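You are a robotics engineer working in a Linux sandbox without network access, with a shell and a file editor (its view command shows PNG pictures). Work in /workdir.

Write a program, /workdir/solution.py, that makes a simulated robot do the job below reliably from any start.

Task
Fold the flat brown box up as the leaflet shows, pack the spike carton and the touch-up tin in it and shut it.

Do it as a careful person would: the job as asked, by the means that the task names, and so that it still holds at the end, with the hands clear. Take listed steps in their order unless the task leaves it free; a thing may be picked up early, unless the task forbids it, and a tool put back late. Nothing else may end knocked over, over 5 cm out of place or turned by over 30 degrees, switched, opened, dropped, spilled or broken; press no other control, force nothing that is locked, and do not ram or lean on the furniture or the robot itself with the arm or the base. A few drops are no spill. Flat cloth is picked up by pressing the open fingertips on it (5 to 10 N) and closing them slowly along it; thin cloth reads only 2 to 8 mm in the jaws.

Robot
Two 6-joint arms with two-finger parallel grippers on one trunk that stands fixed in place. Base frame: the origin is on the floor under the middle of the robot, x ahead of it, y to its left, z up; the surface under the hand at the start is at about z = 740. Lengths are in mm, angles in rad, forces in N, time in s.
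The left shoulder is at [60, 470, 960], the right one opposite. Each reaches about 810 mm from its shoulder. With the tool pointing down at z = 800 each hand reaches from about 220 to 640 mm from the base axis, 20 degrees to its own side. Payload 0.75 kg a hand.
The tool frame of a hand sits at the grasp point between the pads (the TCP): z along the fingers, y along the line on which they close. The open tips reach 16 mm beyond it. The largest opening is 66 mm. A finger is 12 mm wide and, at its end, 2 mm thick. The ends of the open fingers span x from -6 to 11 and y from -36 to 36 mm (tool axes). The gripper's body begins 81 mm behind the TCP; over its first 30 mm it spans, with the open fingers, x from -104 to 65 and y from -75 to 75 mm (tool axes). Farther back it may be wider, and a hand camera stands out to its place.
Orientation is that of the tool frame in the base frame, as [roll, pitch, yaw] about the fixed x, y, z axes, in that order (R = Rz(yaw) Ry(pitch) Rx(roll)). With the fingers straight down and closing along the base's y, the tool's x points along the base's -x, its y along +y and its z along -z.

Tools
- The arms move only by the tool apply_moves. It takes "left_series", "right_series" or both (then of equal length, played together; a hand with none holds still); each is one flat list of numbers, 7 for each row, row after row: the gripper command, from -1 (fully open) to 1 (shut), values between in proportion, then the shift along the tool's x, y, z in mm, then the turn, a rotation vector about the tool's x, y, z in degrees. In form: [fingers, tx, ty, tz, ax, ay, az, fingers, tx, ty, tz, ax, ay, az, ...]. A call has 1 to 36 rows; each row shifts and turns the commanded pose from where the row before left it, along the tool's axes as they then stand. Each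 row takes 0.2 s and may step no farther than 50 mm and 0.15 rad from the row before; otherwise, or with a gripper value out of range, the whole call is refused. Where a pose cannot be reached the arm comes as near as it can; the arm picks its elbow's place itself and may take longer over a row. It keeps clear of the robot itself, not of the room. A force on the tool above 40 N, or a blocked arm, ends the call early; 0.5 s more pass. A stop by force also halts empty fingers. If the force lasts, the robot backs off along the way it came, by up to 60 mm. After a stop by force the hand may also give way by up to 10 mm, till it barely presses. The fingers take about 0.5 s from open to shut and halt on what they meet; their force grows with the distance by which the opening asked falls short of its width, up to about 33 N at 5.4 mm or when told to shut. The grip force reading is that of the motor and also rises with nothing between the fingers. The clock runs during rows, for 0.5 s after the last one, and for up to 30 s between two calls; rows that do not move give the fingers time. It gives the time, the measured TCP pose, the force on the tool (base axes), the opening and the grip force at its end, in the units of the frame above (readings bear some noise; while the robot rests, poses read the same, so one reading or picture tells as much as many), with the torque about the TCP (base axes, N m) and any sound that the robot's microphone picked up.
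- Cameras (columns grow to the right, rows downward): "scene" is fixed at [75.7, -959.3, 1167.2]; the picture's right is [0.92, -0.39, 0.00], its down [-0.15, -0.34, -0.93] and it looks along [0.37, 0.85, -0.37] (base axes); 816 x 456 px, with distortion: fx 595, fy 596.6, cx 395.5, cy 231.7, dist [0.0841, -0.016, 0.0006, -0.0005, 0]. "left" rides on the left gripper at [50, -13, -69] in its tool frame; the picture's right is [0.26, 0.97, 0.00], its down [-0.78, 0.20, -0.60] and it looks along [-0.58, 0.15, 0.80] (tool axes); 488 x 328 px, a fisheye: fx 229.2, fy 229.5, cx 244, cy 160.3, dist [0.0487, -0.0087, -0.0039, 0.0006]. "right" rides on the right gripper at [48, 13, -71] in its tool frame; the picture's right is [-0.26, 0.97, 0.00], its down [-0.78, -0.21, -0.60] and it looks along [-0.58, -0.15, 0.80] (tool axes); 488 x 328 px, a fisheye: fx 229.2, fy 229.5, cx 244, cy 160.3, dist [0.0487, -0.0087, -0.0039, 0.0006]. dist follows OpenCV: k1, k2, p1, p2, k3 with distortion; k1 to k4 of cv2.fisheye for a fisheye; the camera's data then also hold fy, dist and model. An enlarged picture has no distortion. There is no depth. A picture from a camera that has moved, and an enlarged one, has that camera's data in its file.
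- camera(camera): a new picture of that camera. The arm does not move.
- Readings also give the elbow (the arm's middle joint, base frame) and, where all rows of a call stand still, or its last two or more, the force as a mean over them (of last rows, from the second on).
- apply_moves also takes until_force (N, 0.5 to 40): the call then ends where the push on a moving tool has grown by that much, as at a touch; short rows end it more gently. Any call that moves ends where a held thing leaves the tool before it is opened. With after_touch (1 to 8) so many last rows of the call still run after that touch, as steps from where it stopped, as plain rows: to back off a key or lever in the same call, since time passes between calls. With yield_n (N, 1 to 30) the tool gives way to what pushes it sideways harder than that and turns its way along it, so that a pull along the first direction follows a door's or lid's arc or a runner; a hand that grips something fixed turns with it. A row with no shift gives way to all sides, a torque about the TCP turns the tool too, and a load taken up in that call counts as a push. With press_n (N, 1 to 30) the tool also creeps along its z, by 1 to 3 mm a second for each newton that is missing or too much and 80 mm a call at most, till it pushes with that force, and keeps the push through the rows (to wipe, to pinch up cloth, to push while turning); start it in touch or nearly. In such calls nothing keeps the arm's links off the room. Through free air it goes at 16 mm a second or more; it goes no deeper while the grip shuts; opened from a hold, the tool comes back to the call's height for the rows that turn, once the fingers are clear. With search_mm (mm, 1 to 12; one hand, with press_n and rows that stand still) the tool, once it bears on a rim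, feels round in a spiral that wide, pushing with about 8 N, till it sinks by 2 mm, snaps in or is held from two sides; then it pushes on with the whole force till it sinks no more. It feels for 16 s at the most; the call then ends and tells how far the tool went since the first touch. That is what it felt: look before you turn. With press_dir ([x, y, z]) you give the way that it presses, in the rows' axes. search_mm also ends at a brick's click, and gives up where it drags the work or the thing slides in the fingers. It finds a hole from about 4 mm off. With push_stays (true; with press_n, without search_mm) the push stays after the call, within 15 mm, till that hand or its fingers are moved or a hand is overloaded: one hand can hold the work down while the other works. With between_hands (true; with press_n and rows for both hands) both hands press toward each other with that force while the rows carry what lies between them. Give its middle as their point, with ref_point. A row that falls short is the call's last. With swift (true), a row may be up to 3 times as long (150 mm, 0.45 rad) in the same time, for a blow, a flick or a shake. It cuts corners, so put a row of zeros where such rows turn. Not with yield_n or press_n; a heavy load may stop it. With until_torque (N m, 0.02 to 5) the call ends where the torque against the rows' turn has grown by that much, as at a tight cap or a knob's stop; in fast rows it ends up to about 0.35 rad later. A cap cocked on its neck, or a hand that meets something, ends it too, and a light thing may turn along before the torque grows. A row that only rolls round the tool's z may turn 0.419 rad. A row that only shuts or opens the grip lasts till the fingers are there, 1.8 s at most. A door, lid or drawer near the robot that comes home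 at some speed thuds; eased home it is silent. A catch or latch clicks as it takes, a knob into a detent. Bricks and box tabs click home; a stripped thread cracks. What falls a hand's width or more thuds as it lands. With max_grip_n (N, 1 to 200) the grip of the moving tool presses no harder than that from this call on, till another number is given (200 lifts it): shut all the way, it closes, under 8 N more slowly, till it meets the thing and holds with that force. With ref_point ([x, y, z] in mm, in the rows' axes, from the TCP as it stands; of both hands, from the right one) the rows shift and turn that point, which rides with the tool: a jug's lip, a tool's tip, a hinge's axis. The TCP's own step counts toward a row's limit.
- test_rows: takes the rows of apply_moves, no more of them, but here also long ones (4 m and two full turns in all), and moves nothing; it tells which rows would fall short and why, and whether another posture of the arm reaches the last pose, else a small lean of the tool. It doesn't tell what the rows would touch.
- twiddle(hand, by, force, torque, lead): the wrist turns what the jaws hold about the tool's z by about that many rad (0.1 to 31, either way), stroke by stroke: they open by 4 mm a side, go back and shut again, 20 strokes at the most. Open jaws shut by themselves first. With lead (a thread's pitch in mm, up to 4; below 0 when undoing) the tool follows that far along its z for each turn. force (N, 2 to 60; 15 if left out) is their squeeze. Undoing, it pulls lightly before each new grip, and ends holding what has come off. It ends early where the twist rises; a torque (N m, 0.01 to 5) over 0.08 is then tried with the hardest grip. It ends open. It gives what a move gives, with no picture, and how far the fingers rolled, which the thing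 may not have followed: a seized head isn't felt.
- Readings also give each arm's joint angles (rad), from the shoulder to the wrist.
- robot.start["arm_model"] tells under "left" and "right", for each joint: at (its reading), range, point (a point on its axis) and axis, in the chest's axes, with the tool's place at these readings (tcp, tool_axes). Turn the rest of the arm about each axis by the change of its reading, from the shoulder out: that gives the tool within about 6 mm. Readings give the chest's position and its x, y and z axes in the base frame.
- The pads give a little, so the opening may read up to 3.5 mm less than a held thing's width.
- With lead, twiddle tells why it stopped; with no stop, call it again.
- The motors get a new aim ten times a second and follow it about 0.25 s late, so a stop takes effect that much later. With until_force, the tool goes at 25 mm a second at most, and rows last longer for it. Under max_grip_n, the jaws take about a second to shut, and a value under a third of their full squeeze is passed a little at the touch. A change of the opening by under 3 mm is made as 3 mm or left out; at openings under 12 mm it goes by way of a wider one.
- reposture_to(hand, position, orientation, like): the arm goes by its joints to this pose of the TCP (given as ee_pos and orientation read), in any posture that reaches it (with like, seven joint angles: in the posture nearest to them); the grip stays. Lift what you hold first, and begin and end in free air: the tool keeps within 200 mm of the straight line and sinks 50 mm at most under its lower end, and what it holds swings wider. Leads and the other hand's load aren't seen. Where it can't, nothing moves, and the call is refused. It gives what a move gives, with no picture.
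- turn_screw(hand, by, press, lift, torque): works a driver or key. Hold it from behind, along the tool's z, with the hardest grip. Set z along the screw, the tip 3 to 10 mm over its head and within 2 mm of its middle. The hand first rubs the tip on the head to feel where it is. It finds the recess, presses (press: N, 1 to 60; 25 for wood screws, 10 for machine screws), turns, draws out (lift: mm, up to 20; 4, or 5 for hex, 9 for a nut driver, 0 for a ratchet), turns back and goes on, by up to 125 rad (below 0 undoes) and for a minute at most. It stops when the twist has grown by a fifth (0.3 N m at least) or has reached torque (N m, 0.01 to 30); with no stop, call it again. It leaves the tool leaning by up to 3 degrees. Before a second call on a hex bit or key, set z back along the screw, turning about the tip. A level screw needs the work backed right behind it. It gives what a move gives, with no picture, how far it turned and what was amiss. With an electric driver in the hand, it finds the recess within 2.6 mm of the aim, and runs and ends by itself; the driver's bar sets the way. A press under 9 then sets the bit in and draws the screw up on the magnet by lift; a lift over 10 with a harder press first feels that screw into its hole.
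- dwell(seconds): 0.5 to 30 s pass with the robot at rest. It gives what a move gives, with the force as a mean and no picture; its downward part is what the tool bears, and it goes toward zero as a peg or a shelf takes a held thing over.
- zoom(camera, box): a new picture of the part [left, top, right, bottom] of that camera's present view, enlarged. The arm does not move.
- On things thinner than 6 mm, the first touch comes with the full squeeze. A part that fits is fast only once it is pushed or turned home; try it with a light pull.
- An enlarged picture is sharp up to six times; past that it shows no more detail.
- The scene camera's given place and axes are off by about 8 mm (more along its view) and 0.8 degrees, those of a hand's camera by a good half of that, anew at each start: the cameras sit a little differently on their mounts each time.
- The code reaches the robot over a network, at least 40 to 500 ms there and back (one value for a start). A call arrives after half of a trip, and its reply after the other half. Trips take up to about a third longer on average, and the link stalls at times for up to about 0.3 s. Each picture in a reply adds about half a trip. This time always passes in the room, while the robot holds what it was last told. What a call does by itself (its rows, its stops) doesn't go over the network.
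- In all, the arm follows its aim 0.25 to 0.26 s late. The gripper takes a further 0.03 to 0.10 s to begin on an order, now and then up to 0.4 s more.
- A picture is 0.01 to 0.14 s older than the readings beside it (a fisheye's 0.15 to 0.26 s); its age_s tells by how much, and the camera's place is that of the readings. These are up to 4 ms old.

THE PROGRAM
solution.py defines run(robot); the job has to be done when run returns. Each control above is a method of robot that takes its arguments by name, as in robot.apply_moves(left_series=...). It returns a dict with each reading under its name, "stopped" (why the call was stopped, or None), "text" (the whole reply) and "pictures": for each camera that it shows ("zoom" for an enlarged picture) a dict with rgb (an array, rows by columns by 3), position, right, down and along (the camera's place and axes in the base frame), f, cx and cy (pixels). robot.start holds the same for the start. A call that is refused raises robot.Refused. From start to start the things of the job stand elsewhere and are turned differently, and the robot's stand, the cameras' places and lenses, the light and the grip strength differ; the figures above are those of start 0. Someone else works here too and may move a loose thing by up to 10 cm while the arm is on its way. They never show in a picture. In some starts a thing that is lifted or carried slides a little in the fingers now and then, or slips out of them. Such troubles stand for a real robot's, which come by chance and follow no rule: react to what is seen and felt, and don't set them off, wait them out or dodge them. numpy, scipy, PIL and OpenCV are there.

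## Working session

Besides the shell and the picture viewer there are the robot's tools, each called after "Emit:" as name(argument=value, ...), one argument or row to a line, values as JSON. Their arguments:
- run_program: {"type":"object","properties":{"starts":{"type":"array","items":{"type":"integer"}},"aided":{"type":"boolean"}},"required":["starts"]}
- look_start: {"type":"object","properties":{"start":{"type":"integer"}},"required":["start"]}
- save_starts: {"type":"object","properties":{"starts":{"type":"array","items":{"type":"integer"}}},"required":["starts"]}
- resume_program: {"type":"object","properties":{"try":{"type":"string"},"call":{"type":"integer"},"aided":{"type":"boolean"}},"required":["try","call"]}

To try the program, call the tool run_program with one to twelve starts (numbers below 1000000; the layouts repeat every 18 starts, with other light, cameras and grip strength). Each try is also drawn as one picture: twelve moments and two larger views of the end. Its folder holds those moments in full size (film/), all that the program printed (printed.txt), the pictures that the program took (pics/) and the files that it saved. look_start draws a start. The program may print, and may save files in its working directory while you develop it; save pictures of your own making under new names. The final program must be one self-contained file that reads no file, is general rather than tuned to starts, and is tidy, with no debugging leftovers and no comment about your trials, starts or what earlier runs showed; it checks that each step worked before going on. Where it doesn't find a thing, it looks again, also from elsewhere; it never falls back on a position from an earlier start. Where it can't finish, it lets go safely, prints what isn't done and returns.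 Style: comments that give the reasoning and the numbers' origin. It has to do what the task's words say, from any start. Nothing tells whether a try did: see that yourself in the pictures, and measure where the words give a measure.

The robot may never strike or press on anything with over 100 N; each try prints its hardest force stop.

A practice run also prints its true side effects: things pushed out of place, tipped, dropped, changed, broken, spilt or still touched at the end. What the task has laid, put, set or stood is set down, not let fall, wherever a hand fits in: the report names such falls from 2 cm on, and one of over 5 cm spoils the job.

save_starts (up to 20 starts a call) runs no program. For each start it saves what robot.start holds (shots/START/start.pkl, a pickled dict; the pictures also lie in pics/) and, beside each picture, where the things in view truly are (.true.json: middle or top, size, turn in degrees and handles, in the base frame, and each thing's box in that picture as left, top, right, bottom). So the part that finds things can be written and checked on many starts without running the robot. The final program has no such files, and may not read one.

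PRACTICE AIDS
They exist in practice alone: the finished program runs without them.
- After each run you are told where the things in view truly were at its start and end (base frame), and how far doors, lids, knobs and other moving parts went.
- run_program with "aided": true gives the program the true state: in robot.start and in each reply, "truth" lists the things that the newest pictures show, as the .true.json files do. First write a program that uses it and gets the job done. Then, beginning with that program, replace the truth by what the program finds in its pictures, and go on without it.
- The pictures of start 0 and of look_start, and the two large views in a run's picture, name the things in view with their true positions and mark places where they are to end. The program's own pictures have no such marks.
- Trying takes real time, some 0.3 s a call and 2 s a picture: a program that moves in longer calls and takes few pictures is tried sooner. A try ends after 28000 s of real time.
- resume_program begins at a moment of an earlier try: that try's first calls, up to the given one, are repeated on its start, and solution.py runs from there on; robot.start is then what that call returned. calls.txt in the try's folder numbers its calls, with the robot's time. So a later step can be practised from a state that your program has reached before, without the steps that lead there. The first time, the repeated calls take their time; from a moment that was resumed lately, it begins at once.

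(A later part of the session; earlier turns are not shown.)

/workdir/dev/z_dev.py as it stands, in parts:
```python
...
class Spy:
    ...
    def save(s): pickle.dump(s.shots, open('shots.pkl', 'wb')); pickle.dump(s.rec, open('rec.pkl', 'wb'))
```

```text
truly, at the start (base frame, mm): flat brown box middle [457.0, -54.0, 742.0], turned 16.0 degrees; spike carton middle [315.0, 187.0, 753.0], turned -82.0 degrees; flat brown box inside top [456.0, -52.0, 743.0], turned 16.0 degrees; touch-up tin middle [631.0, 266.0, 750.0], turned 34.0 degrees; flat brown box left side middle [348.0, -86.0, 741.0], turned to 0.0 degrees (shut 90.0, open 0.0); flat brown box lid flap middle [369.0, 243.0, 741.0], turned to 0.0 degrees (shut 90.0, open 0.0); flat brown box right lid wing middle [494.0, 181.0, 741.0], turned to 0.0 degrees (shut 90.0, open 0.0); flat brown box left front ear middle [379.0, -189.0, 741.0], turned to 0.0 degrees (shut 90.0, open 0.0); flat brown box left back ear middle [318.0, 17.0, 741.0], turned to 0.0 degrees (shut 90.0, open 0.0); flat brown box lid middle [397.0, 149.0, 741.0], turned to 0.0 degrees (shut 90.0, open 0.0); flat brown box front wall middle [487.0, -158.0, 741.0], turned to 0.0 degrees (shut 90.0, open 0.0); flat brown box wall top middle [496.0, -186.0, 741.0], turned to 0.0 degrees (shut 90.0, open 0.0); flat brown box back wall middle [426.0, 50.0, 741.0], turned to -0.0 degrees (shut 90.0, open 0.0); flat brown box inner wall middle [504.0, -215.0, 741.0], turned to 0.0 degrees (shut 90.0, open 0.0); flat brown box right back ear middle [535.0, 81.0, 742.0], turned to 0.0 degrees (shut 90.0, open 0.0); flat brown box left lid wing middle [298.0, 123.0, 741.0], turned to 0.0 degrees (shut 90.0, open 0.0)
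truly, at the end (base frame, mm): flat brown box middle [404.0, -25.0, 741.0], turned -1.0 degrees; blue spike middle [551.0, -455.0, 785.0], turned -90.0 degrees; flat brown box wall top middle [403.0, -104.0, 794.0], turned to 90.6 degrees (shut 90.0, open 0.0); flat brown box front wall middle [403.0, -107.0, 768.0], turned to 89.5 degrees (shut 90.0, open 0.0); flat brown box inner wall middle [403.0, -100.0, 768.0], turned to 88.6 degrees (shut 90.0, open 0.0); blue spike middle [601.0, -455.0, 785.0], turned -90.0 degrees; flat brown box back wall middle [406.0, 57.0, 768.0], turned to 87.8 degrees (shut 90.0, open 0.0); flat brown box left back ear middle [349.0, 55.0, 768.0], turned to 89.5 degrees (shut 90.0, open 0.0); drilled block middle [628.0, -455.0, 760.0], turned -90.0 degrees; blue spike middle [653.0, -455.0, 785.0], turned -90.0 degrees; flat brown box lid middle [404.0, -18.0, 791.0], turned to 94.7 degrees (shut 90.0, open 0.0); flat brown box left side middle [318.0, -23.0, 768.0], turned to 89.7 degrees (shut 90.0, open 0.0); flat brown box left lid wing middle [325.0, -19.0, 771.0], turned to 98.2 degrees (shut 90.0, open 0.0); flat brown box right side middle [491.0, -27.0, 768.0], turned to 89.7 degrees (shut 90.0, open 0.0); blue spike middle [707.0, -455.0, 785.0], turned -90.0 degrees
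truly, parts that move: flat brown box left side turns from 90 (shut) to 0 (open) degrees: 0 at the start, 0 to 160.7 on the way, 89.7 at the end; flat brown box lid flap turns from 90 (shut) to 0 (open) degrees: 0 at the start, 0 to 116.9 on the way, 85.1 at the end; flat brown box right lid wing turns from 90 (shut) to 0 (open) degrees: 0 at the start, 0 to 172 on the way, 98.9 at the end; flat brown box left front ear turns from 90 (shut) to 0 (open) degrees: 0 at the start, -77.3 to 139.2 on the way, 89.6 at the end; flat brown box left back ear turns from 90 (shut) to 0 (open) degrees: 0 at the start, -77.2 to 141.9 on the way, 89.5 at the end; flat brown box lid turns from 90 (shut) to 0 (open) degrees: 0 at the start, -1.2 to 94.7 on the way, 94.7 at the end; flat brown box front wall turns from 90 (shut) to 0 (open) degrees: 0 at the start, 0 to 90.7 on the way, 89.5 at the end; flat brown box wall top turns from 90 (shut) to 0 (open) degrees: 0 at the start, -0.1 to 98.4 on the way, 90.6 at the end
The box is packed and shut.

start 1033: the program ran to its end; ended at 1180 s after 576 calls; force stops 0; side effects: none; picture: runs/100_start1033/film.png
truly, at the start (base frame, mm): flat brown box middle [457.0, -117.0, 742.0], turned 137.0 degrees; spike carton middle [465.0, 167.0, 750.0], turned 102.0 degrees; flat brown box inside top [456.0, -118.0, 743.0], turned 137.0 degrees; touch-up tin middle [336.0, 133.0, 750.0], turned -59.0 degrees; flat brown box back wall middle [383.0, -196.0, 742.0], turned to -0.1 degrees (shut 90.0, open 0.0); flat brown box right back ear middle [301.0, -118.0, 742.0], turned to -0.0 degrees (shut 90.0, open 0.0); flat brown box lid middle [312.0, -271.0, 741.0], turned to 0.1 degrees (shut 90.0, open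 0.0); flat brown box left back ear middle [466.0, -273.0, 742.0], turned to -0.0 degrees (shut 90.0, open 0.0); flat brown box right side middle [374.0, -40.0, 742.0], turned to -0.0 degrees (shut 90.0, open 0.0); flat brown box right lid wing middle [235.0, -204.0, 741.0], turned to -0.0 degrees (shut 90.0, open 0.0); flat brown box left lid wing middle [385.0, -344.0, 741.0], turned to -0.0 degrees (shut 90.0, open 0.0); flat brown box left side middle [539.0, -195.0, 742.0], turned to -0.0 degrees (shut 90.0, open 0.0); flat brown box lid flap middle [245.0, -343.0, 741.0], turned to -0.0 degrees (shut 90.0, open 0.0); flat brown box front wall middle [531.0, -38.0, 742.0], turned to 0.0 degrees (shut 90.0, open 0.0); flat brown box right front ear middle [448.0, 38.0, 742.0], turned to -0.0 degrees (shut 90.0, open 0.0); flat brown box wall top middle [551.0, -16.0, 742.0], turned to -0.0 degrees (shut 90.0, open 0.0)
truly, at the end (base frame, mm): flat brown box middle [403.0, 19.0, 741.0], turned -179.0 degrees; blue spike middle [551.0, -455.0, 785.0], turned -90.0 degrees; flat brown box wall top middle [402.0, 98.0, 794.0], turned to 90.7 degrees (shut 90.0, open 0.0); blue spike middle [601.0, -455.0, 785.0], turned -90.0 degrees; flat brown box front wall middle [402.0, 101.0, 768.0], turned to 89.5 degrees (shut 90.0, open 0.0); flat brown box right front ear middle [345.0, 97.0, 768.0], turned to 89.6 degrees (shut 90.0, open 0.0); flat brown box inner wall middle [402.0, 94.0, 768.0], turned to 88.6 degrees (shut 90.0, open 0.0); drilled block middle [628.0, -455.0, 760.0], turned -90.0 degrees; blue spike middle [653.0, -455.0, 785.0], turned -90.0 degrees; flat brown box back wall middle [404.0, -63.0, 768.0], turned to 87.8 degrees (shut 90.0, open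 0.0); flat brown box right back ear middle [347.0, -60.0, 768.0], turned to 89.5 degrees (shut 90.0, open 0.0); flat brown box lid middle [403.0, 12.0, 791.0], turned to 94.6 degrees (shut 90.0, open 0.0); flat brown box right side middle [316.0, 18.0, 768.0], turned to 89.7 degrees (shut 90.0, open 0.0); flat brown box right lid wing middle [324.0, 14.0, 771.0], turned to 97.9 degrees (shut 90.0, open 0.0); blue spike middle [707.0, -455.0, 785.0], turned -90.0 degrees; flat brown box left side middle [489.0, 21.0, 768.0], turned to 89.7 degrees (shut 90.0, open 0.0)
truly, parts that move: flat brown box back wall turns from 90 (shut) to 0 (open) degrees: -0.1 at the start, -1.2 to 90.5 on the way, 87.8 at the end; flat brown box right back ear turns from 90 (shut) to 0 (open) degrees: -0 at the start, -77.6 to 141.4 on the way, 89.5 at the end; flat brown box lid turns from 90 (shut) to 0 (open) degrees: 0.1 at the start, -1.1 to 94.7 on the way, 94.6 at the end; flat brown box left back ear turns from 90 (shut) to 0 (open) degrees: -0 at the start, -78.6 to 138.5 on the way, 89.5 at the end; flat brown box right side turns from 90 (shut) to 0 (open) degrees: -0 at the start, -0 to 160.8 on the way, 89.7 at the end; flat brown box right lid wing turns from 90 (shut) to 0 (open) degrees: -0 at the start, -0 to 172 on the way, 97.9 at the end; flat brown box left lid wing turns from 90 (shut) to 0 (open) degrees: -0 at the start, -0 to 172 on the way, 98.6 at the end; flat brown box left side turns from 90 (shut) to 0 (open) degrees: -0 at the start, -0 to 161.1 on the way, 89.7 at the end
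The box is packed and shut.

start 1034: the program ran to its end; ended at 1243 s after 589 calls; force stops 0; side effects: none; picture: runs/100_start1034/film.png
truly, at the start (base frame, mm): flat brown box middle [413.0, -267.0, 742.0], turned 44.0 degrees; spike carton middle [475.0, 124.0, 750.0], turned 147.0 degrees; flat brown box inside top [412.0, -266.0, 743.0], turned 44.0 degrees; touch-up tin middle [355.0, 104.0, 750.0], turned -42.0 degrees; flat brown box right lid wing middle [337.0, -42.0, 741.0], turned to -0.0 degrees (shut 90.0, open 0.0); flat brown box lid flap middle [197.0, -46.0, 741.0], turned to -0.0 degrees (shut 90.0, open 0.0); flat brown box left side middle [332.0, -346.0, 742.0], turned to -0.0 degrees (shut 90.0, open 0.0); flat brown box front wall middle [489.0, -345.0, 742.0], turned to 0.0 degrees (shut 90.0, open 0.0); flat brown box left front ear middle [408.0, -423.0, 742.0], turned to -0.0 degrees (shut 90.0, open 0.0); flat brown box lid middle [266.0, -116.0, 741.0], turned to 0.1 degrees (shut 90.0, open 0.0); flat brown box wall top middle [510.0, -366.0, 742.0], turned to -0.0 degrees (shut 90.0, open 0.0); flat brown box back wall middle [338.0, -190.0, 742.0], turned to -0.1 degrees (shut 90.0, open 0.0); flat brown box left back ear middle [257.0, -269.0, 742.0], turned to -0.0 degrees (shut 90.0, open 0.0); flat brown box inner wall middle [530.0, -387.0, 742.0], turned to 0.0 degrees (shut 90.0, open 0.0); flat brown box right side middle [494.0, -188.0, 742.0], turned to -0.0 degrees (shut 90.0, open 0.0); flat brown box right back ear middle [419.0, -111.0, 742.0], turned to -0.0 degrees (shut 90.0, open 0.0)
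truly, at the end (base frame, mm): flat brown box middle [406.0, -14.0, 741.0], turned -1.0 degrees; flat brown box wall top middle [405.0, -93.0, 795.0], turned to 86.5 degrees (shut 90.0, open 0.0); flat brown box front wall middle [405.0, -96.0, 768.0], turned to 89.5 degrees (shut 90.0, open 0.0); flat brown box inner wall middle [405.0, -89.0, 769.0], turned to 92.7 degrees (shut 90.0, open 0.0); flat brown box back wall middle [406.0, 69.0, 768.0], turned to 87.9 degrees (shut 90.0, open 0.0); flat brown box left back ear middle [349.0, 65.0, 768.0], turned to 89.5 degrees (shut 90.0, open 0.0); blue spike middle [501.0, -605.0, 785.0], turned -90.0 degrees; flat brown box lid middle [406.0, -7.0, 791.0], turned to 94.6 degrees (shut 90.0, open 0.0); blue spike middle [551.0, -605.0, 785.0], turned -90.0 degrees; flat brown box left side middle [319.0, -13.0, 768.0], turned to 89.7 degrees (shut 90.0, open 0.0); flat brown box left lid wing middle [327.0, -9.0, 771.0], turned to 98.6 degrees (shut 90.0, open 0.0); flat brown box right side middle [492.0, -15.0, 768.0], turned to 89.7 degrees (shut 90.0, open 0.0); blue spike middle [603.0, -605.0, 785.0], turned -90.0 degrees; drilled block middle [578.0, -605.0, 760.0], turned -90.0 degrees; blue spike middle [657.0, -605.0, 785.0], turned -90.0 degrees
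truly, parts that move: flat brown box right lid wing turns from 90 (shut) to 0 (open) degrees: -0 at the start, -0 to 172 on the way, 98.6 at the end; flat brown box lid flap turns from 90 (shut) to 0 (open) degrees: -0 at the start, -0 to 121.7 on the way, 85.2 at the end; flat brown box left side turns from 90 (shut) to 0 (open) degrees: -0 at the start, -0 to 160.5 on the way, 89.7 at the end; flat brown box front wall turns from 90 (shut) to 0 (open) degrees: 0 at the start, 0 to 90.9 on the way, 89.5 at the end; flat brown box left front ear turns from 90 (shut) to 0 (open) degrees: -0 at the start, -76.4 to 138.6 on the way, 89.6 at the end; flat brown box lid turns from 90 (shut) to 0 (open) degrees: 0.1 at the start, -2.2 to 94.6 on the way, 94.6 at the end; flat brown box wall top turns from 90 (shut) to 0 (open) degrees: -0 at the start, -0.2 to 98.4 on the way, 86.5 at the end; flat brown box back wall turns from 90 (shut) to 0 (open) degrees: -0.1 at the start, -1.8 to 90.5 on the way, 87.9 at the end
The box is packed and shut.

start 1035: the program ran to its end; ended at 1129 s after 554 calls; force stops 0; side effects: none; picture: runs/100_start1035/film.png
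truly, at the start (base frame, mm): flat brown box middle [413.0, -128.0, 742.0], turned -146.0 degrees; spike carton middle [411.0, 212.0, 750.0], turned -16.0 degrees; flat brown box inside top [413.0, -130.0, 743.0], turned -146.0 degrees; touch-up tin middle [294.0, 108.0, 750.0], turned 169.0 degrees; flat brown box right side middle [318.0, -191.0, 742.0], turned to -0.0 degrees (shut 90.0, open 0.0); flat brown box right back ear middle [378.0, -280.0, 742.0], turned to -0.0 degrees (shut 90.0, open 0.0); flat brown box back wall middle [472.0, -218.0, 742.0], turned to -0.1 degrees (shut 90.0, open 0.0); flat brown box right front ear middle [259.0, -101.0, 742.0], turned to -0.0 degrees (shut 90.0, open 0.0); flat brown box right lid wing middle [446.0, -364.0, 741.0], turned to -0.0 degrees (shut 90.0, open 0.0); flat brown box front wall middle [353.0, -38.0, 742.0], turned to 0.0 degrees (shut 90.0, open 0.0); flat brown box lid middle [529.0, -304.0, 741.0], turned to 0.1 degrees (shut 90.0, open 0.0); flat brown box wall top middle [336.0, -13.0, 742.0], turned to -0.0 degrees (shut 90.0, open 0.0); flat brown box left side middle [507.0, -65.0, 742.0], turned to -0.0 degrees (shut 90.0, open 0.0); flat brown box left back ear middle [566.0, -155.0, 742.0], turned to -0.0 degrees (shut 90.0, open 0.0); flat brown box inner wall middle [320.0, 12.0, 742.0], turned to 0.0 degrees (shut 90.0, open 0.0); flat brown box left front ear middle [447.0, 24.0, 742.0], turned to -0.0 degrees (shut 90.0, open 0.0)
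truly, at the end (base frame, mm): flat brown box middle [404.0, 21.0, 741.0], turned -179.0 degrees; blue spike middle [501.0, -505.0, 785.0], turned -90.0 degrees; blue spike middle [551.0, -505.0, 785.0], turned -90.0 degrees; flat brown box wall top middle [403.0, 100.0, 795.0], turned to 90.2 degrees (shut 90.0, open 0.0); flat brown box front wall middle [403.0, 103.0, 768.0], turned to 89.5 degrees (shut 90.0, open 0.0); flat brown box right front ear middle [345.0, 98.0, 768.0], turned to 89.6 degrees (shut 90.0, open 0.0); flat brown box inner wall middle [403.0, 96.0, 768.0], turned to 89.0 degrees (shut 90.0, open 0.0); flat brown box lid flap middle [403.0, 91.0, 766.0], turned to 85.3 degrees (shut 90.0, open 0.0); blue spike middle [603.0, -505.0, 785.0], turned -90.0 degrees; drilled block middle [578.0, -505.0, 760.0], turned -90.0 degrees; flat brown box back wall middle [406.0, -62.0, 768.0], turned to 87.8 degrees (shut 90.0, open 0.0); blue spike middle [657.0, -505.0, 785.0], turned -90.0 degrees; flat brown box lid middle [404.0, 14.0, 791.0], turned to 94.5 degrees (shut 90.0, open 0.0); flat brown box right side middle [317.0, 20.0, 768.0], turned to 89.7 degrees (shut 90.0, open 0.0); flat brown box right lid wing middle [325.0, 15.0, 771.0], turned to 97.7 degrees (shut 90.0, open 0.0); flat brown box left side middle [491.0, 23.0, 768.0], turned to 89.7 degrees (shut 90.0, open 0.0)
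truly, parts that move: flat brown box right side turns from 90 (shut) to 0 (open) degrees: -0 at the start, -0 to 160.8 on the way, 89.7 at the end; flat brown box right back ear turns from 90 (shut) to 0 (open) degrees: -0 at the start, -77.4 to 140.9 on the way, 89.5 at the end; flat brown box back wall turns from 90 (shut) to 0 (open) degrees: -0.1 at the start, -1.3 to 90.5 on the way, 87.8 at the end; flat brown box right front ear turns from 90 (shut) to 0 (open) degrees: -0 at the start, -77.4 to 138.8 on the way, 89.6 at the end; flat brown box right lid wing turns from 90 (shut) to 0 (open) degrees: -0 at the start, -0 to 172 on the way, 97.7 at the end; flat brown box front wall turns from 90 (shut) to 0 (open) degrees: 0 at the start, -0.1 to 90.7 on the way, 89.5 at the end; flat brown box lid turns from 90 (shut) to 0 (open) degrees: 0.1 at the start, -0.9 to 94.7 on the way, 94.5 at the end; flat brown box wall top turns from 90 (shut) to 0 (open) degrees: -0 at the start, -0.1 to 98.4 on the way, 90.2 at the end
The box is packed and shut.
```

```bash
cd /workdir
ls runs/100_start1030 runs/100_start1030/film; ls runs/100_start1030/pics | tail -30 | tr '\n' ' '; tail -62 runs/100_start1030/calls.txt | cut -c1-150
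```

```text
runs/100_start1030:
calls.txt
film
film.png
pics
printed.txt
solution.py

runs/100_start1030/film:
00_0s.png
01_47s.png
02_125s.png
03_178s.png
04_252s.png
05_434s.png
06_517s.png
07_601s.png
08_703s.png
09_851s.png
10_1030s.png
11_1073s.png
539_scene.json 539_scene.png 545_left.json 545_left.png 546_right.json 546_right.png 548_left.json 548_left.png 549_right.json 549_right.png 551_left.json 551_left.png 552_right.json 552_right.png 553_scene.json 553_scene.png 559_left.json 559_left.png 560_right.json 560_right.png 562_left.json 562_left.png 563_right.json 563_right.png 565_left.json 565_left.png 566_right.json 566_right.png 567_scene.json 567_scene.png 466 964.0 s apply_moves
467 965.1 s apply_moves
468 965.2 s camera
469 966.5 s apply_moves
470 967.6 s apply_moves
471 969.8 s apply_moves
472 971.9 s apply_moves
473 972.9 s apply_moves
474 974.8 s apply_moves
475 976.6 s apply_moves
476 981.9 s apply_moves
477 984.4 s apply_moves
478 986.3 s apply_moves
479 987.9 s apply_moves
480 990.2 s apply_moves
481 990.4 s camera
482 991.5 s apply_moves
483 993.6 s apply_moves
484 995.1 s apply_moves
485 998.5 s apply_moves
486 1001.6 s apply_moves
487 1001.8 s camera
488 1002.0 s camera
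489 1005.9 s apply_moves
490 1006.0 s camera
491 1006.5 s camera
492 1008.3 s apply_moves
493 1008.4 s camera
494 1008.7 s camera
495 1009.0 s camera
496 1014.4 s apply_moves
497 1016.5 s apply_moves
498 1017.8 s apply_moves
499 1019.9 s apply_moves
500 1023.1 s apply_moves
501 1023.2 s camera
502 1023.5 s camera
503 1027.5 s apply_moves
504 1027.6 s camera
505 1027.9 s camera
506 1029.8 s apply_moves
507 1029.9 s camera
508 1030.2 s camera
509 1030.5 s camera
510 1038.0 s apply_moves
511 1040.2 s apply_moves
512 1041.5 s apply_moves
513 1043.4 s apply_moves
514 1046.6 s apply_moves
515 1046.7 s camera
516 1047.0 s camera
517 1050.9 s apply_moves
518 1051.0 s camera
519 1051.3 s camera
520 1053.1 s apply_moves
521 1053.3 s camera
522 1053.6 s camera
523 1053.8 s camera
524 1067.2 s apply_moves
525 1069.4 s apply_moves
526 1070.9 s apply_moves
527 1073.0 s apply_moves
```

View /workdir/runs/100_start1030/film.png

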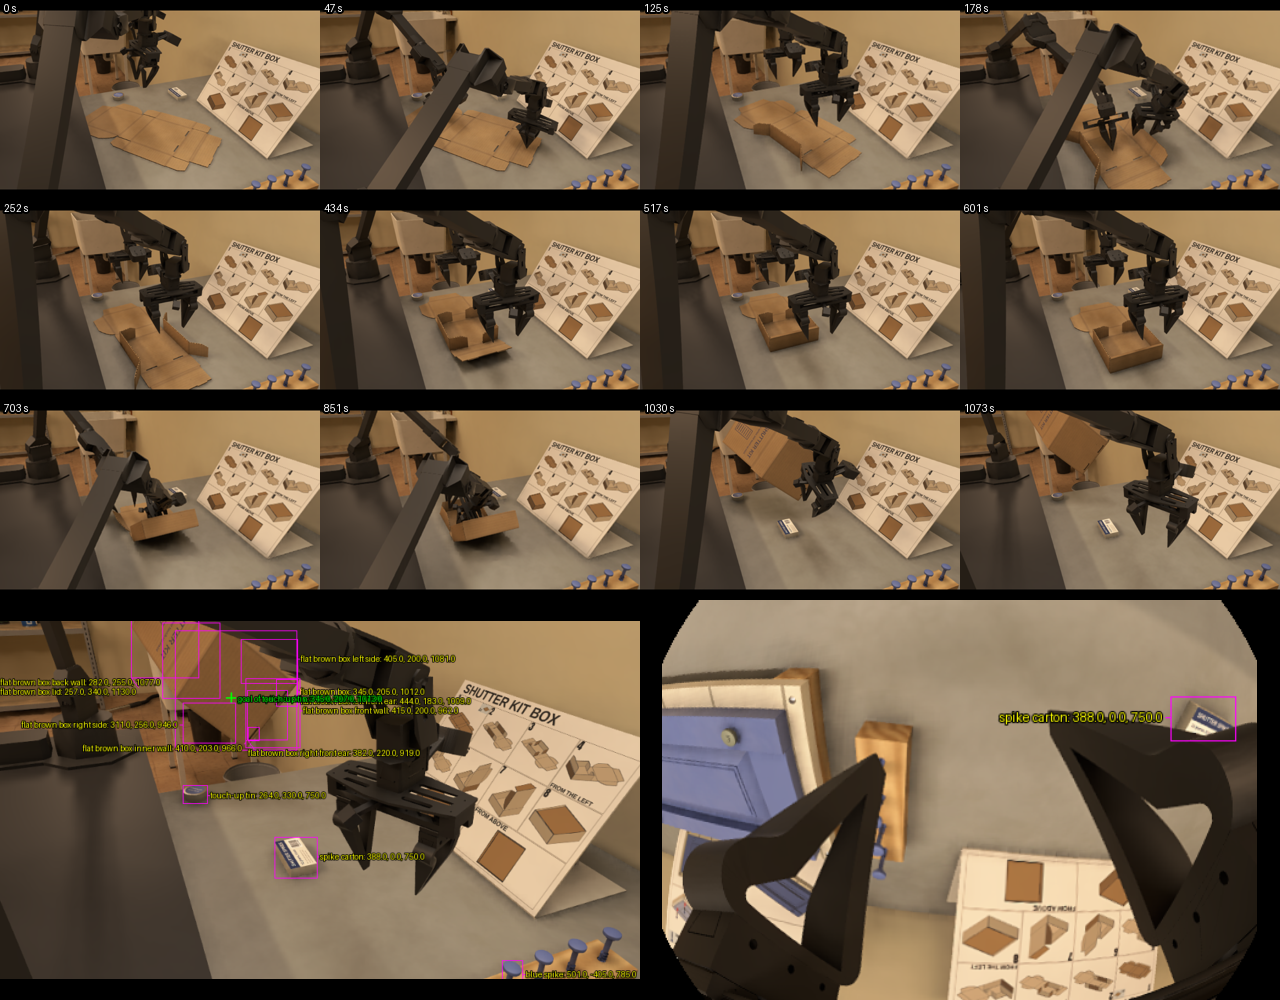

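```bash
cd /workdir; ls runs/100_start1030/pics/*.png | sed 's/.*\///' | awk -F_ '$1>470 && $1<535' | tr '\n' ' '; sed -n 440,466p runs/100_start1030/calls.txt | tr '\n' ';'; sed -n '/^def plan_carry/,/^def /p' src/*.py; cat src/b_arm.py
```

```text
471_left.png 472_right.png 473_scene.png 475_right.png 486_left.png 487_right.png 488_scene.png 490_right.png 501_left.png 502_right.png 503_scene.png 507_left.png 511_left.png 524_left.png 531_left.png 532_right.png 534_left.png 440 902.8 s apply_moves;441 905.4 s apply_moves;442 908.3 s apply_moves;443 908.5 s camera;444 908.8 s camera;445 909.0 s camera;446 925.2 s apply_moves;447 925.4 s camera;448 927.1 s apply_moves;449 931.2 s apply_moves;450 933.7 s apply_moves;451 936.2 s apply_moves;452 939.5 s apply_moves;453 940.6 s apply_moves;454 942.6 s apply_moves;455 944.1 s apply_moves;456 945.5 s apply_moves;457 949.6 s apply_moves;458 949.8 s camera;459 950.1 s camera;460 950.3 s camera;461 958.7 s apply_moves;462 959.8 s apply_moves;463 960.9 s apply_moves;464 961.1 s camera;465 962.8 s apply_moves;466 964.0 s apply_moves;def plan_carry(name, start, targets, points):
    """Hand, grip (the tool in the item's frame) and the item's poses on the way to one of the targets.

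    The item stays level, and as low as the things under its way allow, in case it slips."""
    grips, costs = [], []
    for tilt, side, flip in product((0, -12, 12, -22, 22, -32, 32), (0, -7, 7) if name == CARTON else (0,), (1, -1)):
        z = rot([1, 0, 0], side) @ lean([1, 0], tilt)
        grips.append(tip_pose([7 * z[0], 0, 5 + abs(side) / 2], z, [0, flip, 0]))
        costs.append(abs(tilt) / 8 + 1.5 * abs(side))
    ways, efforts, share = [], [], np.r_[0, np.linspace(0, 1, 11), 1]
    for target, bow in product(targets, (0, -0.2, 0.2, -0.4, 0.4)):
        line = target[:3, 3] - start[:3, 3]
        path = start[:3, 3] + np.outer(share, line) + np.outer(bow * np.sin(np.pi * share), cross(UP, line))
        under = cdist(path[:, :2], points[:, :2]) < (68 if name == CARTON else 52)
        height = np.where(under, points[:, 2], TABLE + CARD).max(1) + 15
        path[1:-1, 2] = np.max([height[:-2], height[1:-1], height[2:]], 0)
        yaws = [(place_of(start)[2], place_of(target)[2])] if name == CARTON else product(range(0, 180, 30), range(0, 360, 30))
        for first, last in yaws:
            for turn in (last - first) % 360, (last - first) % 360 - 360:
                if abs(turn) <= (250 if name == CARTON else 120):
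                    c, s = cs(first + share * turn)
                    way = np.tile(np.eye(4), (len(share), 1, 1))
                    way[:, 0, 0], way[:, 0, 1], way[:, 1, 0], way[:, 1, 1], way[:, :3, 3] = c, -s, s, c, path
                    ways.append(way)
                    efforts.append(abs(turn) / 60 + 3 * abs(bow) + (path[:, 2].mean() - TABLE) / 15)
    best, tools = (-15.0, None), np.array(ways)[:, None] @ np.array(grips)[:, None]
    cost = np.add.outer(efforts, costs)
    for hand in HANDS:
        bound = np.minimum(ease(hand, tools).min(-1), 25) - cost
        for k in np.argsort(-bound, None)[:150]:
            i, j = np.unravel_index(k, bound.shape)
            if bound[i, j] > best[0] and np.abs(np.diff(joints(hand, tools[i, j])[5])).max() < 150:
                balls = body(hand, tools[i, j], OPEN)
                m = min(bound[i, j], min(room(balls).min(), gap(balls, points).min() + 15) - cost[i, j])
                best = max(best, (m, (hand, grips[j], ways[i])), key=lambda entry: entry[0])
    return best


def berths(B, name, carton):

# ---------------------------------------------------------------- one arm's geometry
# Lengths from the arm model: shoulder to elbow, elbow to wrist, wrist to TCP. The joints are taken as
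# waist azimuth, upper arm elevation, elbow bend, forearm roll, wrist pitch and wrist roll.

SHOULDER = {'left': np.array([60.0, 470, 960]), 'right': np.array([60.0, -470, 960])}
UPPER, FORE, HAND = 305.9, 300.0, 200.0
TIP = 16.0                      # the fingertips' reach beyond the TCP
OPEN, SHUT = 66.0, 0.0          # openings of the jaws
STIFFNESS = np.array([60.0, 290, 300, 24, 140, 12])         # N m / rad, measured by pressing on the bench
STICTION = np.array([0.15, 0.8, 0.4, 0.2, 0.3, 0.15])       # degrees that each joint stays behind its command


def bearing(azimuth, elevation):
    return np.stack([np.cos(elevation) * np.cos(azimuth), np.cos(elevation) * np.sin(azimuth), np.sin(elevation)], -1)


def wrist_of(hand, T):
    """From the shoulder to the wrist. Like `joints` and `ease`, it takes one pose or an array of them."""
    return T[..., :3, 3] - HAND * T[..., :3, 2] - SHOULDER[hand]


def joints(hand, T):
    y, z, wrist = T[..., :3, 1], T[..., :3, 2], wrist_of(hand, T)
    d, azimuth = np.sqrt(dot(wrist, wrist)), np.arctan2(wrist[..., 1], wrist[..., 0])
    up = np.arcsin(wrist[..., 2] / d) + np.arccos(np.minimum((d * d + UPPER ** 2 - FORE ** 2) / (2 * d * UPPER), 1))
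    bend = np.arccos(np.minimum((d * d - UPPER ** 2 - FORE ** 2) / (2 * UPPER * FORE), 1))
    along, aside = bearing(azimuth, up - bend), bearing(azimuth + np.pi / 2, 0 * d)
    above = cross(along, aside)
    pitch, roll = np.arccos(np.clip(dot(z, along), -1, 1)), np.arctan2(dot(z, aside), -dot(z, above))
    axis = np.cos(roll)[..., None] * aside + np.sin(roll)[..., None] * above
    return np.degrees([azimuth, up, bend, roll, pitch, np.arctan2(dot(cross(axis, y), z), dot(axis, y))])


def tool_at(hand, q):
    azimuth, up, bend, roll, pitch, spin = np.radians(q)
    along, aside = bearing(azimuth, up - bend), bearing(azimuth + np.pi / 2, 0)
    axis = np.cos(roll) * aside + np.sin(roll) * cross(along, aside)
    z = np.cos(pitch) * along + np.sin(pitch) * cross(axis, along)
    y = np.cos(spin) * axis + np.sin(spin) * cross(z, axis)
    return pose(np.column_stack([cross(y, z), y, z]), SHOULDER[hand] + UPPER * bearing(azimuth, up) + FORE * along + HAND * z)


def bent(hand, T, change):
    """The pose T after this change of the joints."""
    q = joints(hand, T)
    return tool_at(hand, q + change) @ inv(tool_at(hand, q)) @ T


def tip_of(T):
    return T[..., :3, 3] + TIP * T[..., :3, 2]


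def yielding(hand, q, force):
    """Degrees by which each joint gives way to a force on the fingertips."""
    here = tip_of(tool_at(hand, q))
    levers = np.array([tip_of(tool_at(hand, q + 0.01 * e)) - here for e in np.eye(6)]) / np.radians(0.01)
    return np.degrees(levers @ force / 1000 / STIFFNESS)


def give(hand, T, force):
    """How far the soft arm gives way to a force on the fingertips."""
    q = joints(hand, T)
    return np.linalg.norm(tip_of(tool_at(hand, q + 0.01 * yielding(hand, q, force))) - tip_of(tool_at(hand, q))) / 0.01


def ease(hand, T):
    """Roughly the mm left to the arm's limits: full stretch, joint stops and the straight wrist."""
    _, up, _, roll, pitch, spin = joints(hand, T)
    d = np.linalg.norm(wrist_of(hand, T), axis=-1)
    return np.min([595 - d, d - 180, 6 * (up - 11), 2 * (pitch - 18), 2 * (120 - pitch),
                   2 * (110 - abs(roll)), 2 * (165 - abs(spin))], 0)


def tip_pose(p, z, y):
    """The pose with the middle of the fingertips at p."""
    R = frame(z, y)
    return pose(R, np.asarray(p, float) - TIP * R[:, 2])


def finger_pose(p, z, side, flip, opening=OPEN):
    """The pose with the tip of the finger on that side at p; flip says which way round the hand is."""
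    T = tip_pose(p, z, flip * np.asarray(side, float))
    return moved(T, -flip * opening / 2 * T[:3, 1] - 2 * T[:3, 0])
```

```bash
cd /workdir; python3 - <<'P'
from PIL import Image
d='runs/100_start1030/pics/'
ims=[Image.open(d+n).convert('RGB') for n in ('501_left.png','503_scene.png','507_left.png','511_left.png','524_left.png','531_left.png')]
W=Image.new('RGB',(488*3,656))
for k,im in enumerate(ims):
    im.thumbnail((488,328)); W.paste(im,(488*(k%3),328*(k//3)))
W.save('/tmp/m.png')
P
cat src/c_motion.py; grep -n "def body" -A42 src/f_plan.py
```

```text
# ---------------------------------------------------------------- moving both arms

class Arms:
    """Turns poses into rows. The joints are soft and sticky, so each command leads its aim by what
    the joints will lag and by what they will give under the load that the hand is to push with.

    Poses and forces, in and out, are true ones in `frame`, which is the box's; `offset` holds how far
    each joint truly stands from its reading."""

    def __init__(self, robot):
        self.robot, self.reply, self.heard = robot, robot.start, ''
        self.frame, self.offset = np.eye(4), {h: np.zeros(6) for h in HANDS}
        self.opening = {h: float(robot.start[h + '_gripper_width']) for h in HANDS}
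        self.rest()

    def rest(self):
        """After a stop the robot's commands are where the hands are."""
        self.sent = {h: self.read(h) for h in HANDS}
        self.goal = dict(self.sent)
        self.load = {h: np.zeros(3) for h in HANDS}
        self.drag = {h: np.zeros(6) for h in HANDS}

    def read(self, hand):
        return pose(Rotation.from_euler('xyz', self.reply[hand + '_orientation']).as_matrix(), self.reply[hand + '_ee_pos'])

    def true(self, hand, T):
        return inv(self.frame) @ bent(hand, T, self.offset[hand])

    def as_read(self, hand, T):
        return bent(hand, self.frame @ T, -self.offset[hand])

    def at(self, hand):
        return self.true(hand, self.read(hand))

    def aim(self, hand):
        return self.true(hand, self.goal[hand])

    def tip(self, hand):
        return tip_of(self.at(hand))

    def force(self, hand):
        """The force that the hand is meant to exert."""
        return self.frame[:3, :3].T @ self.load[hand]

    def width(self, hand):
        return self.reply[hand + '_gripper_width']

    def command(self, hand, load):
        q = joints(hand, self.goal[hand])
        return tool_at(hand, q + STICTION * self.drag[hand] + yielding(hand, q, load))

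    def path(self, ways, step, turn, swing):
        """Cuts the ways into rows of (pose, opening); the k-th entries of both hands are reached together."""
        now = {h: (self.goal[h], self.opening[h]) for h in ways}
        rows = []
        for k in range(max(map(len, ways.values()))):
            lines, count = {}, 1
            for h, way in ways.items():
                entry = way[min(k, len(way) - 1)]
                T, opening = entry if isinstance(entry, tuple) else (None, entry) if np.isscalar(entry) else (entry, now[h][1])
                start, end = now[h][0], now[h][0] if T is None else self.as_read(h, T)
                if swing:
                    ends = joints(h, start), joints(h, end)
                    lines[h] = lambda t, h=h, q=ends: tool_at(h, q[0] + t * (q[1] - q[0]))
                else:
                    lines[h] = lambda t, a=start, b=end: between(a, b, t)
                marks = [lines[h](t) for t in np.linspace(0, 1, 11 if swing else 2)]
                longest = max(apart(a, b, step, turn) for a, b in zip(marks, marks[1:]))
                count = max(count, int(np.ceil((len(marks) - 1) * longest - 1e-6)))
                now[h] = end, opening
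            rows += [{h: (lines[h]((i + 1) / count), now[h][1]) for h in ways} for i in range(count)]
        return rows

    def go(self, ways, step=30.0, turn=7.0, hold=0, swing=False, push=None, press=None, along=-UP, free=False, **options):
        """ways: for each hand a list of poses, openings or (pose, opening), or one of these.

        push: the force that a hand is to exert by the end. press: the robot keeps this force `along` a
        direction by itself. free: the move ends in free air, so what is left of the error is made up
        for in the next move. swing: go by the joints instead of in a straight line."""
        rows = self.path({h: w if isinstance(w, list) else [w] for h, w in ways.items()}, step, turn, swing)
        want = {h: self.frame[:3, :3] @ push[h] if h in (push or ()) else self.load[h] for h in ways}
        pressing = self.frame[:3, :3] @ unit(along) if press else np.zeros(3)
        if press:
            want = {h: w + (press - w @ pressing) * pressing for h, w in want.items()}
            # The robot takes one direction in tool axes for both hands, so two hands get their mean.
            options.update(press_n=press, press_dir=unit(sum(pressing @ self.goal[h][:3, :3] for h in ways)).tolist())
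        commands = []
        for k, row in enumerate(rows + rows[-1:] * hold):
            for h, (T, opening) in row.items():
                if not press:
                    self.drag[h] = np.clip(self.drag[h] + (joints(h, T) - joints(h, self.goal[h])) / 0.3, -1, 1)
                self.goal[h], self.opening[h] = T, opening
                self.load[h] = self.load[h] + (want[h] - self.load[h]) / max(len(rows) - k, 1)
            commands.append({h: (self.command(h, self.load[h]), self.opening[h]) for h in row})
        self.send(commands, pressing, options)
        for h in ways:
            off = self.read(h)[:3, 3] - self.goal[h][:3, 3]
            if press:
                self.goal[h] = moved(self.goal[h], (off @ pressing) * pressing)
                self.sent[h] = self.command(h, self.load[h])
            elif free:
                self.sent[h] = moved(self.sent[h], off)

    def send(self, commands, pressing, options):
        carrying, slips = options.pop('carrying', False), 0
        while commands:
            series, played, before = {h + '_series': [] for h in commands[0]}, [], dict(self.sent)
            while commands and len(played) < 36:
                parts = int(max(apart(self.sent[h], T, 46, 8.2) for h, (T, _) in commands[0].items())) + 1
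                for h, (T, opening) in commands[0].items():
                    T, R = between(self.sent[h], T, 1 / parts), self.sent[h][:3, :3]
                    shift, self.sent[h] = T[:3, 3] - self.sent[h][:3, 3], T
                    shift -= (shift @ pressing) * pressing
                    grip = float(np.clip(1 - 2 * opening / OPEN, -1, 1))
                    series[h + '_series'] += [grip, *(R.T @ shift).tolist(), *rotvec(R.T @ T[:3, :3]).tolist()]
                played.append(commands.pop(0) if parts == 1 else commands[0])
            try:
                self.reply = self.robot.apply_moves(**series, **options)
            except self.robot.Refused as refusal:
                self.rest()
                self.sent = before
                raise Trouble(refusal) from refusal
            self.heard += ' '.join(re.findall(r'heard: (.*)', self.reply['text']))
            why = self.reply['stopped'] or ('out of reach' if 'out of reach' in self.reply['text'] else None)
            if not why:
                continue
            row, slips = re.search(r'row (\d+)', why), slips + 1
            if 'left the tool' not in why or carrying or not row or slips > 5:
                self.rest()
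                raise Trouble(why)
            # Card that slides out from between the fingers counts as a lost load. Nothing is wrong then,
            # but the stop has taken the push off both hands, so that is put back before going on.
            self.sent = {h: self.read(h) for h in HANDS}
            idle = {h: (self.command(h, 0.85 * self.load[h]), self.opening[h]) for h in HANDS if not pressing.any()}
            commands = played[int(row[1]) - 1:] + commands
            commands = [{**idle, **each} for each in commands[:1] + commands]

16:def body(hand, T, opening):
17-    """Balls around the hand and the forearm (base frame), for one pose or an array of them."""
18-    finger = FINGER_BALLS + [0, opening / 2, 0, 0]
19-    balls = np.vstack([np.stack([finger, finger * [1, -1, 1, 1]], 1).reshape(-1, 4), BODY_BALLS])
20-    centres = balls[:, :3] @ np.swapaxes(T[..., :3, :3], -1, -2) + T[..., None, :3, 3]
21-    azimuth, up, bend = np.radians(joints(hand, T)[:3])
22-    forearm = centres[..., -1:, :] - np.array([[50], [100], [150], [200]]) * bearing(azimuth, up - bend)[..., None, :]
23-    centres = np.concatenate([centres, forearm], -2)
24-    return np.concatenate([centres, np.broadcast_to(np.r_[balls[:, 3], [36] * 4][:, None], (*centres.shape[:-1], 1))], -1)
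25-
26-
27-def gap(balls, others):
28-    """Least distance of each set of balls from other balls, or from points."""
29-    if not len(others):
30-        return np.full(balls.shape[:-2], 99.0)
31-    d = cdist(balls[..., :3].reshape(-1, 3), others[:, :3]) - (others[:, 3] if others.shape[1] > 3 else 0)
32-    return (d.min(1).reshape(balls.shape[:-1]) - balls[..., 3]).min(-1)
33-
34-
35-def room(balls):
36-    """Clearance from the bench (but for the fingers), the robot's base plate and the leaflet, which leans back."""
37-    x, _, z, r = np.moveaxis(balls, -1, 0)
38-    plate = np.hypot(np.maximum(x - 177, 0), np.maximum(z - 835, 0)) - r
39-    return np.minimum((z - r - TABLE)[..., FINGERS:].min(-1), np.minimum(plate, 690 + 0.3 * (z - TABLE) - x - r).min(-1))
40-
41-
42-def margin(hand, keys, points=(), skip=0):
43-    """The margin over some (pose, opening) in the base frame, and the balls that they take up."""
44-    poses = np.array([T for T, _ in keys])
45-    least = min(ease(hand, poses).min(), AMPLE)
46-    if least < -15 or np.abs(np.diff(joints(hand, poses)[5])).max(initial=0) > 150:
47-        return -99.0, None
48-    balls = np.array([body(hand, T, opening) for T, opening in keys])
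49-    return min(least, room(balls).min(), gap(balls[:, skip:], np.asarray(points)).min()), balls.reshape(-1, 4)
50-
51-
52-def poker(hand, tips, points, others=None, floor=-15.0, leans=ALL_LEANS, skip=0):
53-    """The best fixed orientation for a shut hand whose tip has to visit these places (base frame).
54-
55-    For each place there are the points of card and the other hand's balls to keep clear of."""
56-    tips = np.array(tips, float)
57-    rolls = np.arange(-150, 181, 30)
58-    plain = np.array([frame(lean(cs(azimuth), tilt), cross(UP, tips[0] - SHOULDER[hand])) for tilt, azimuth in leans])
```

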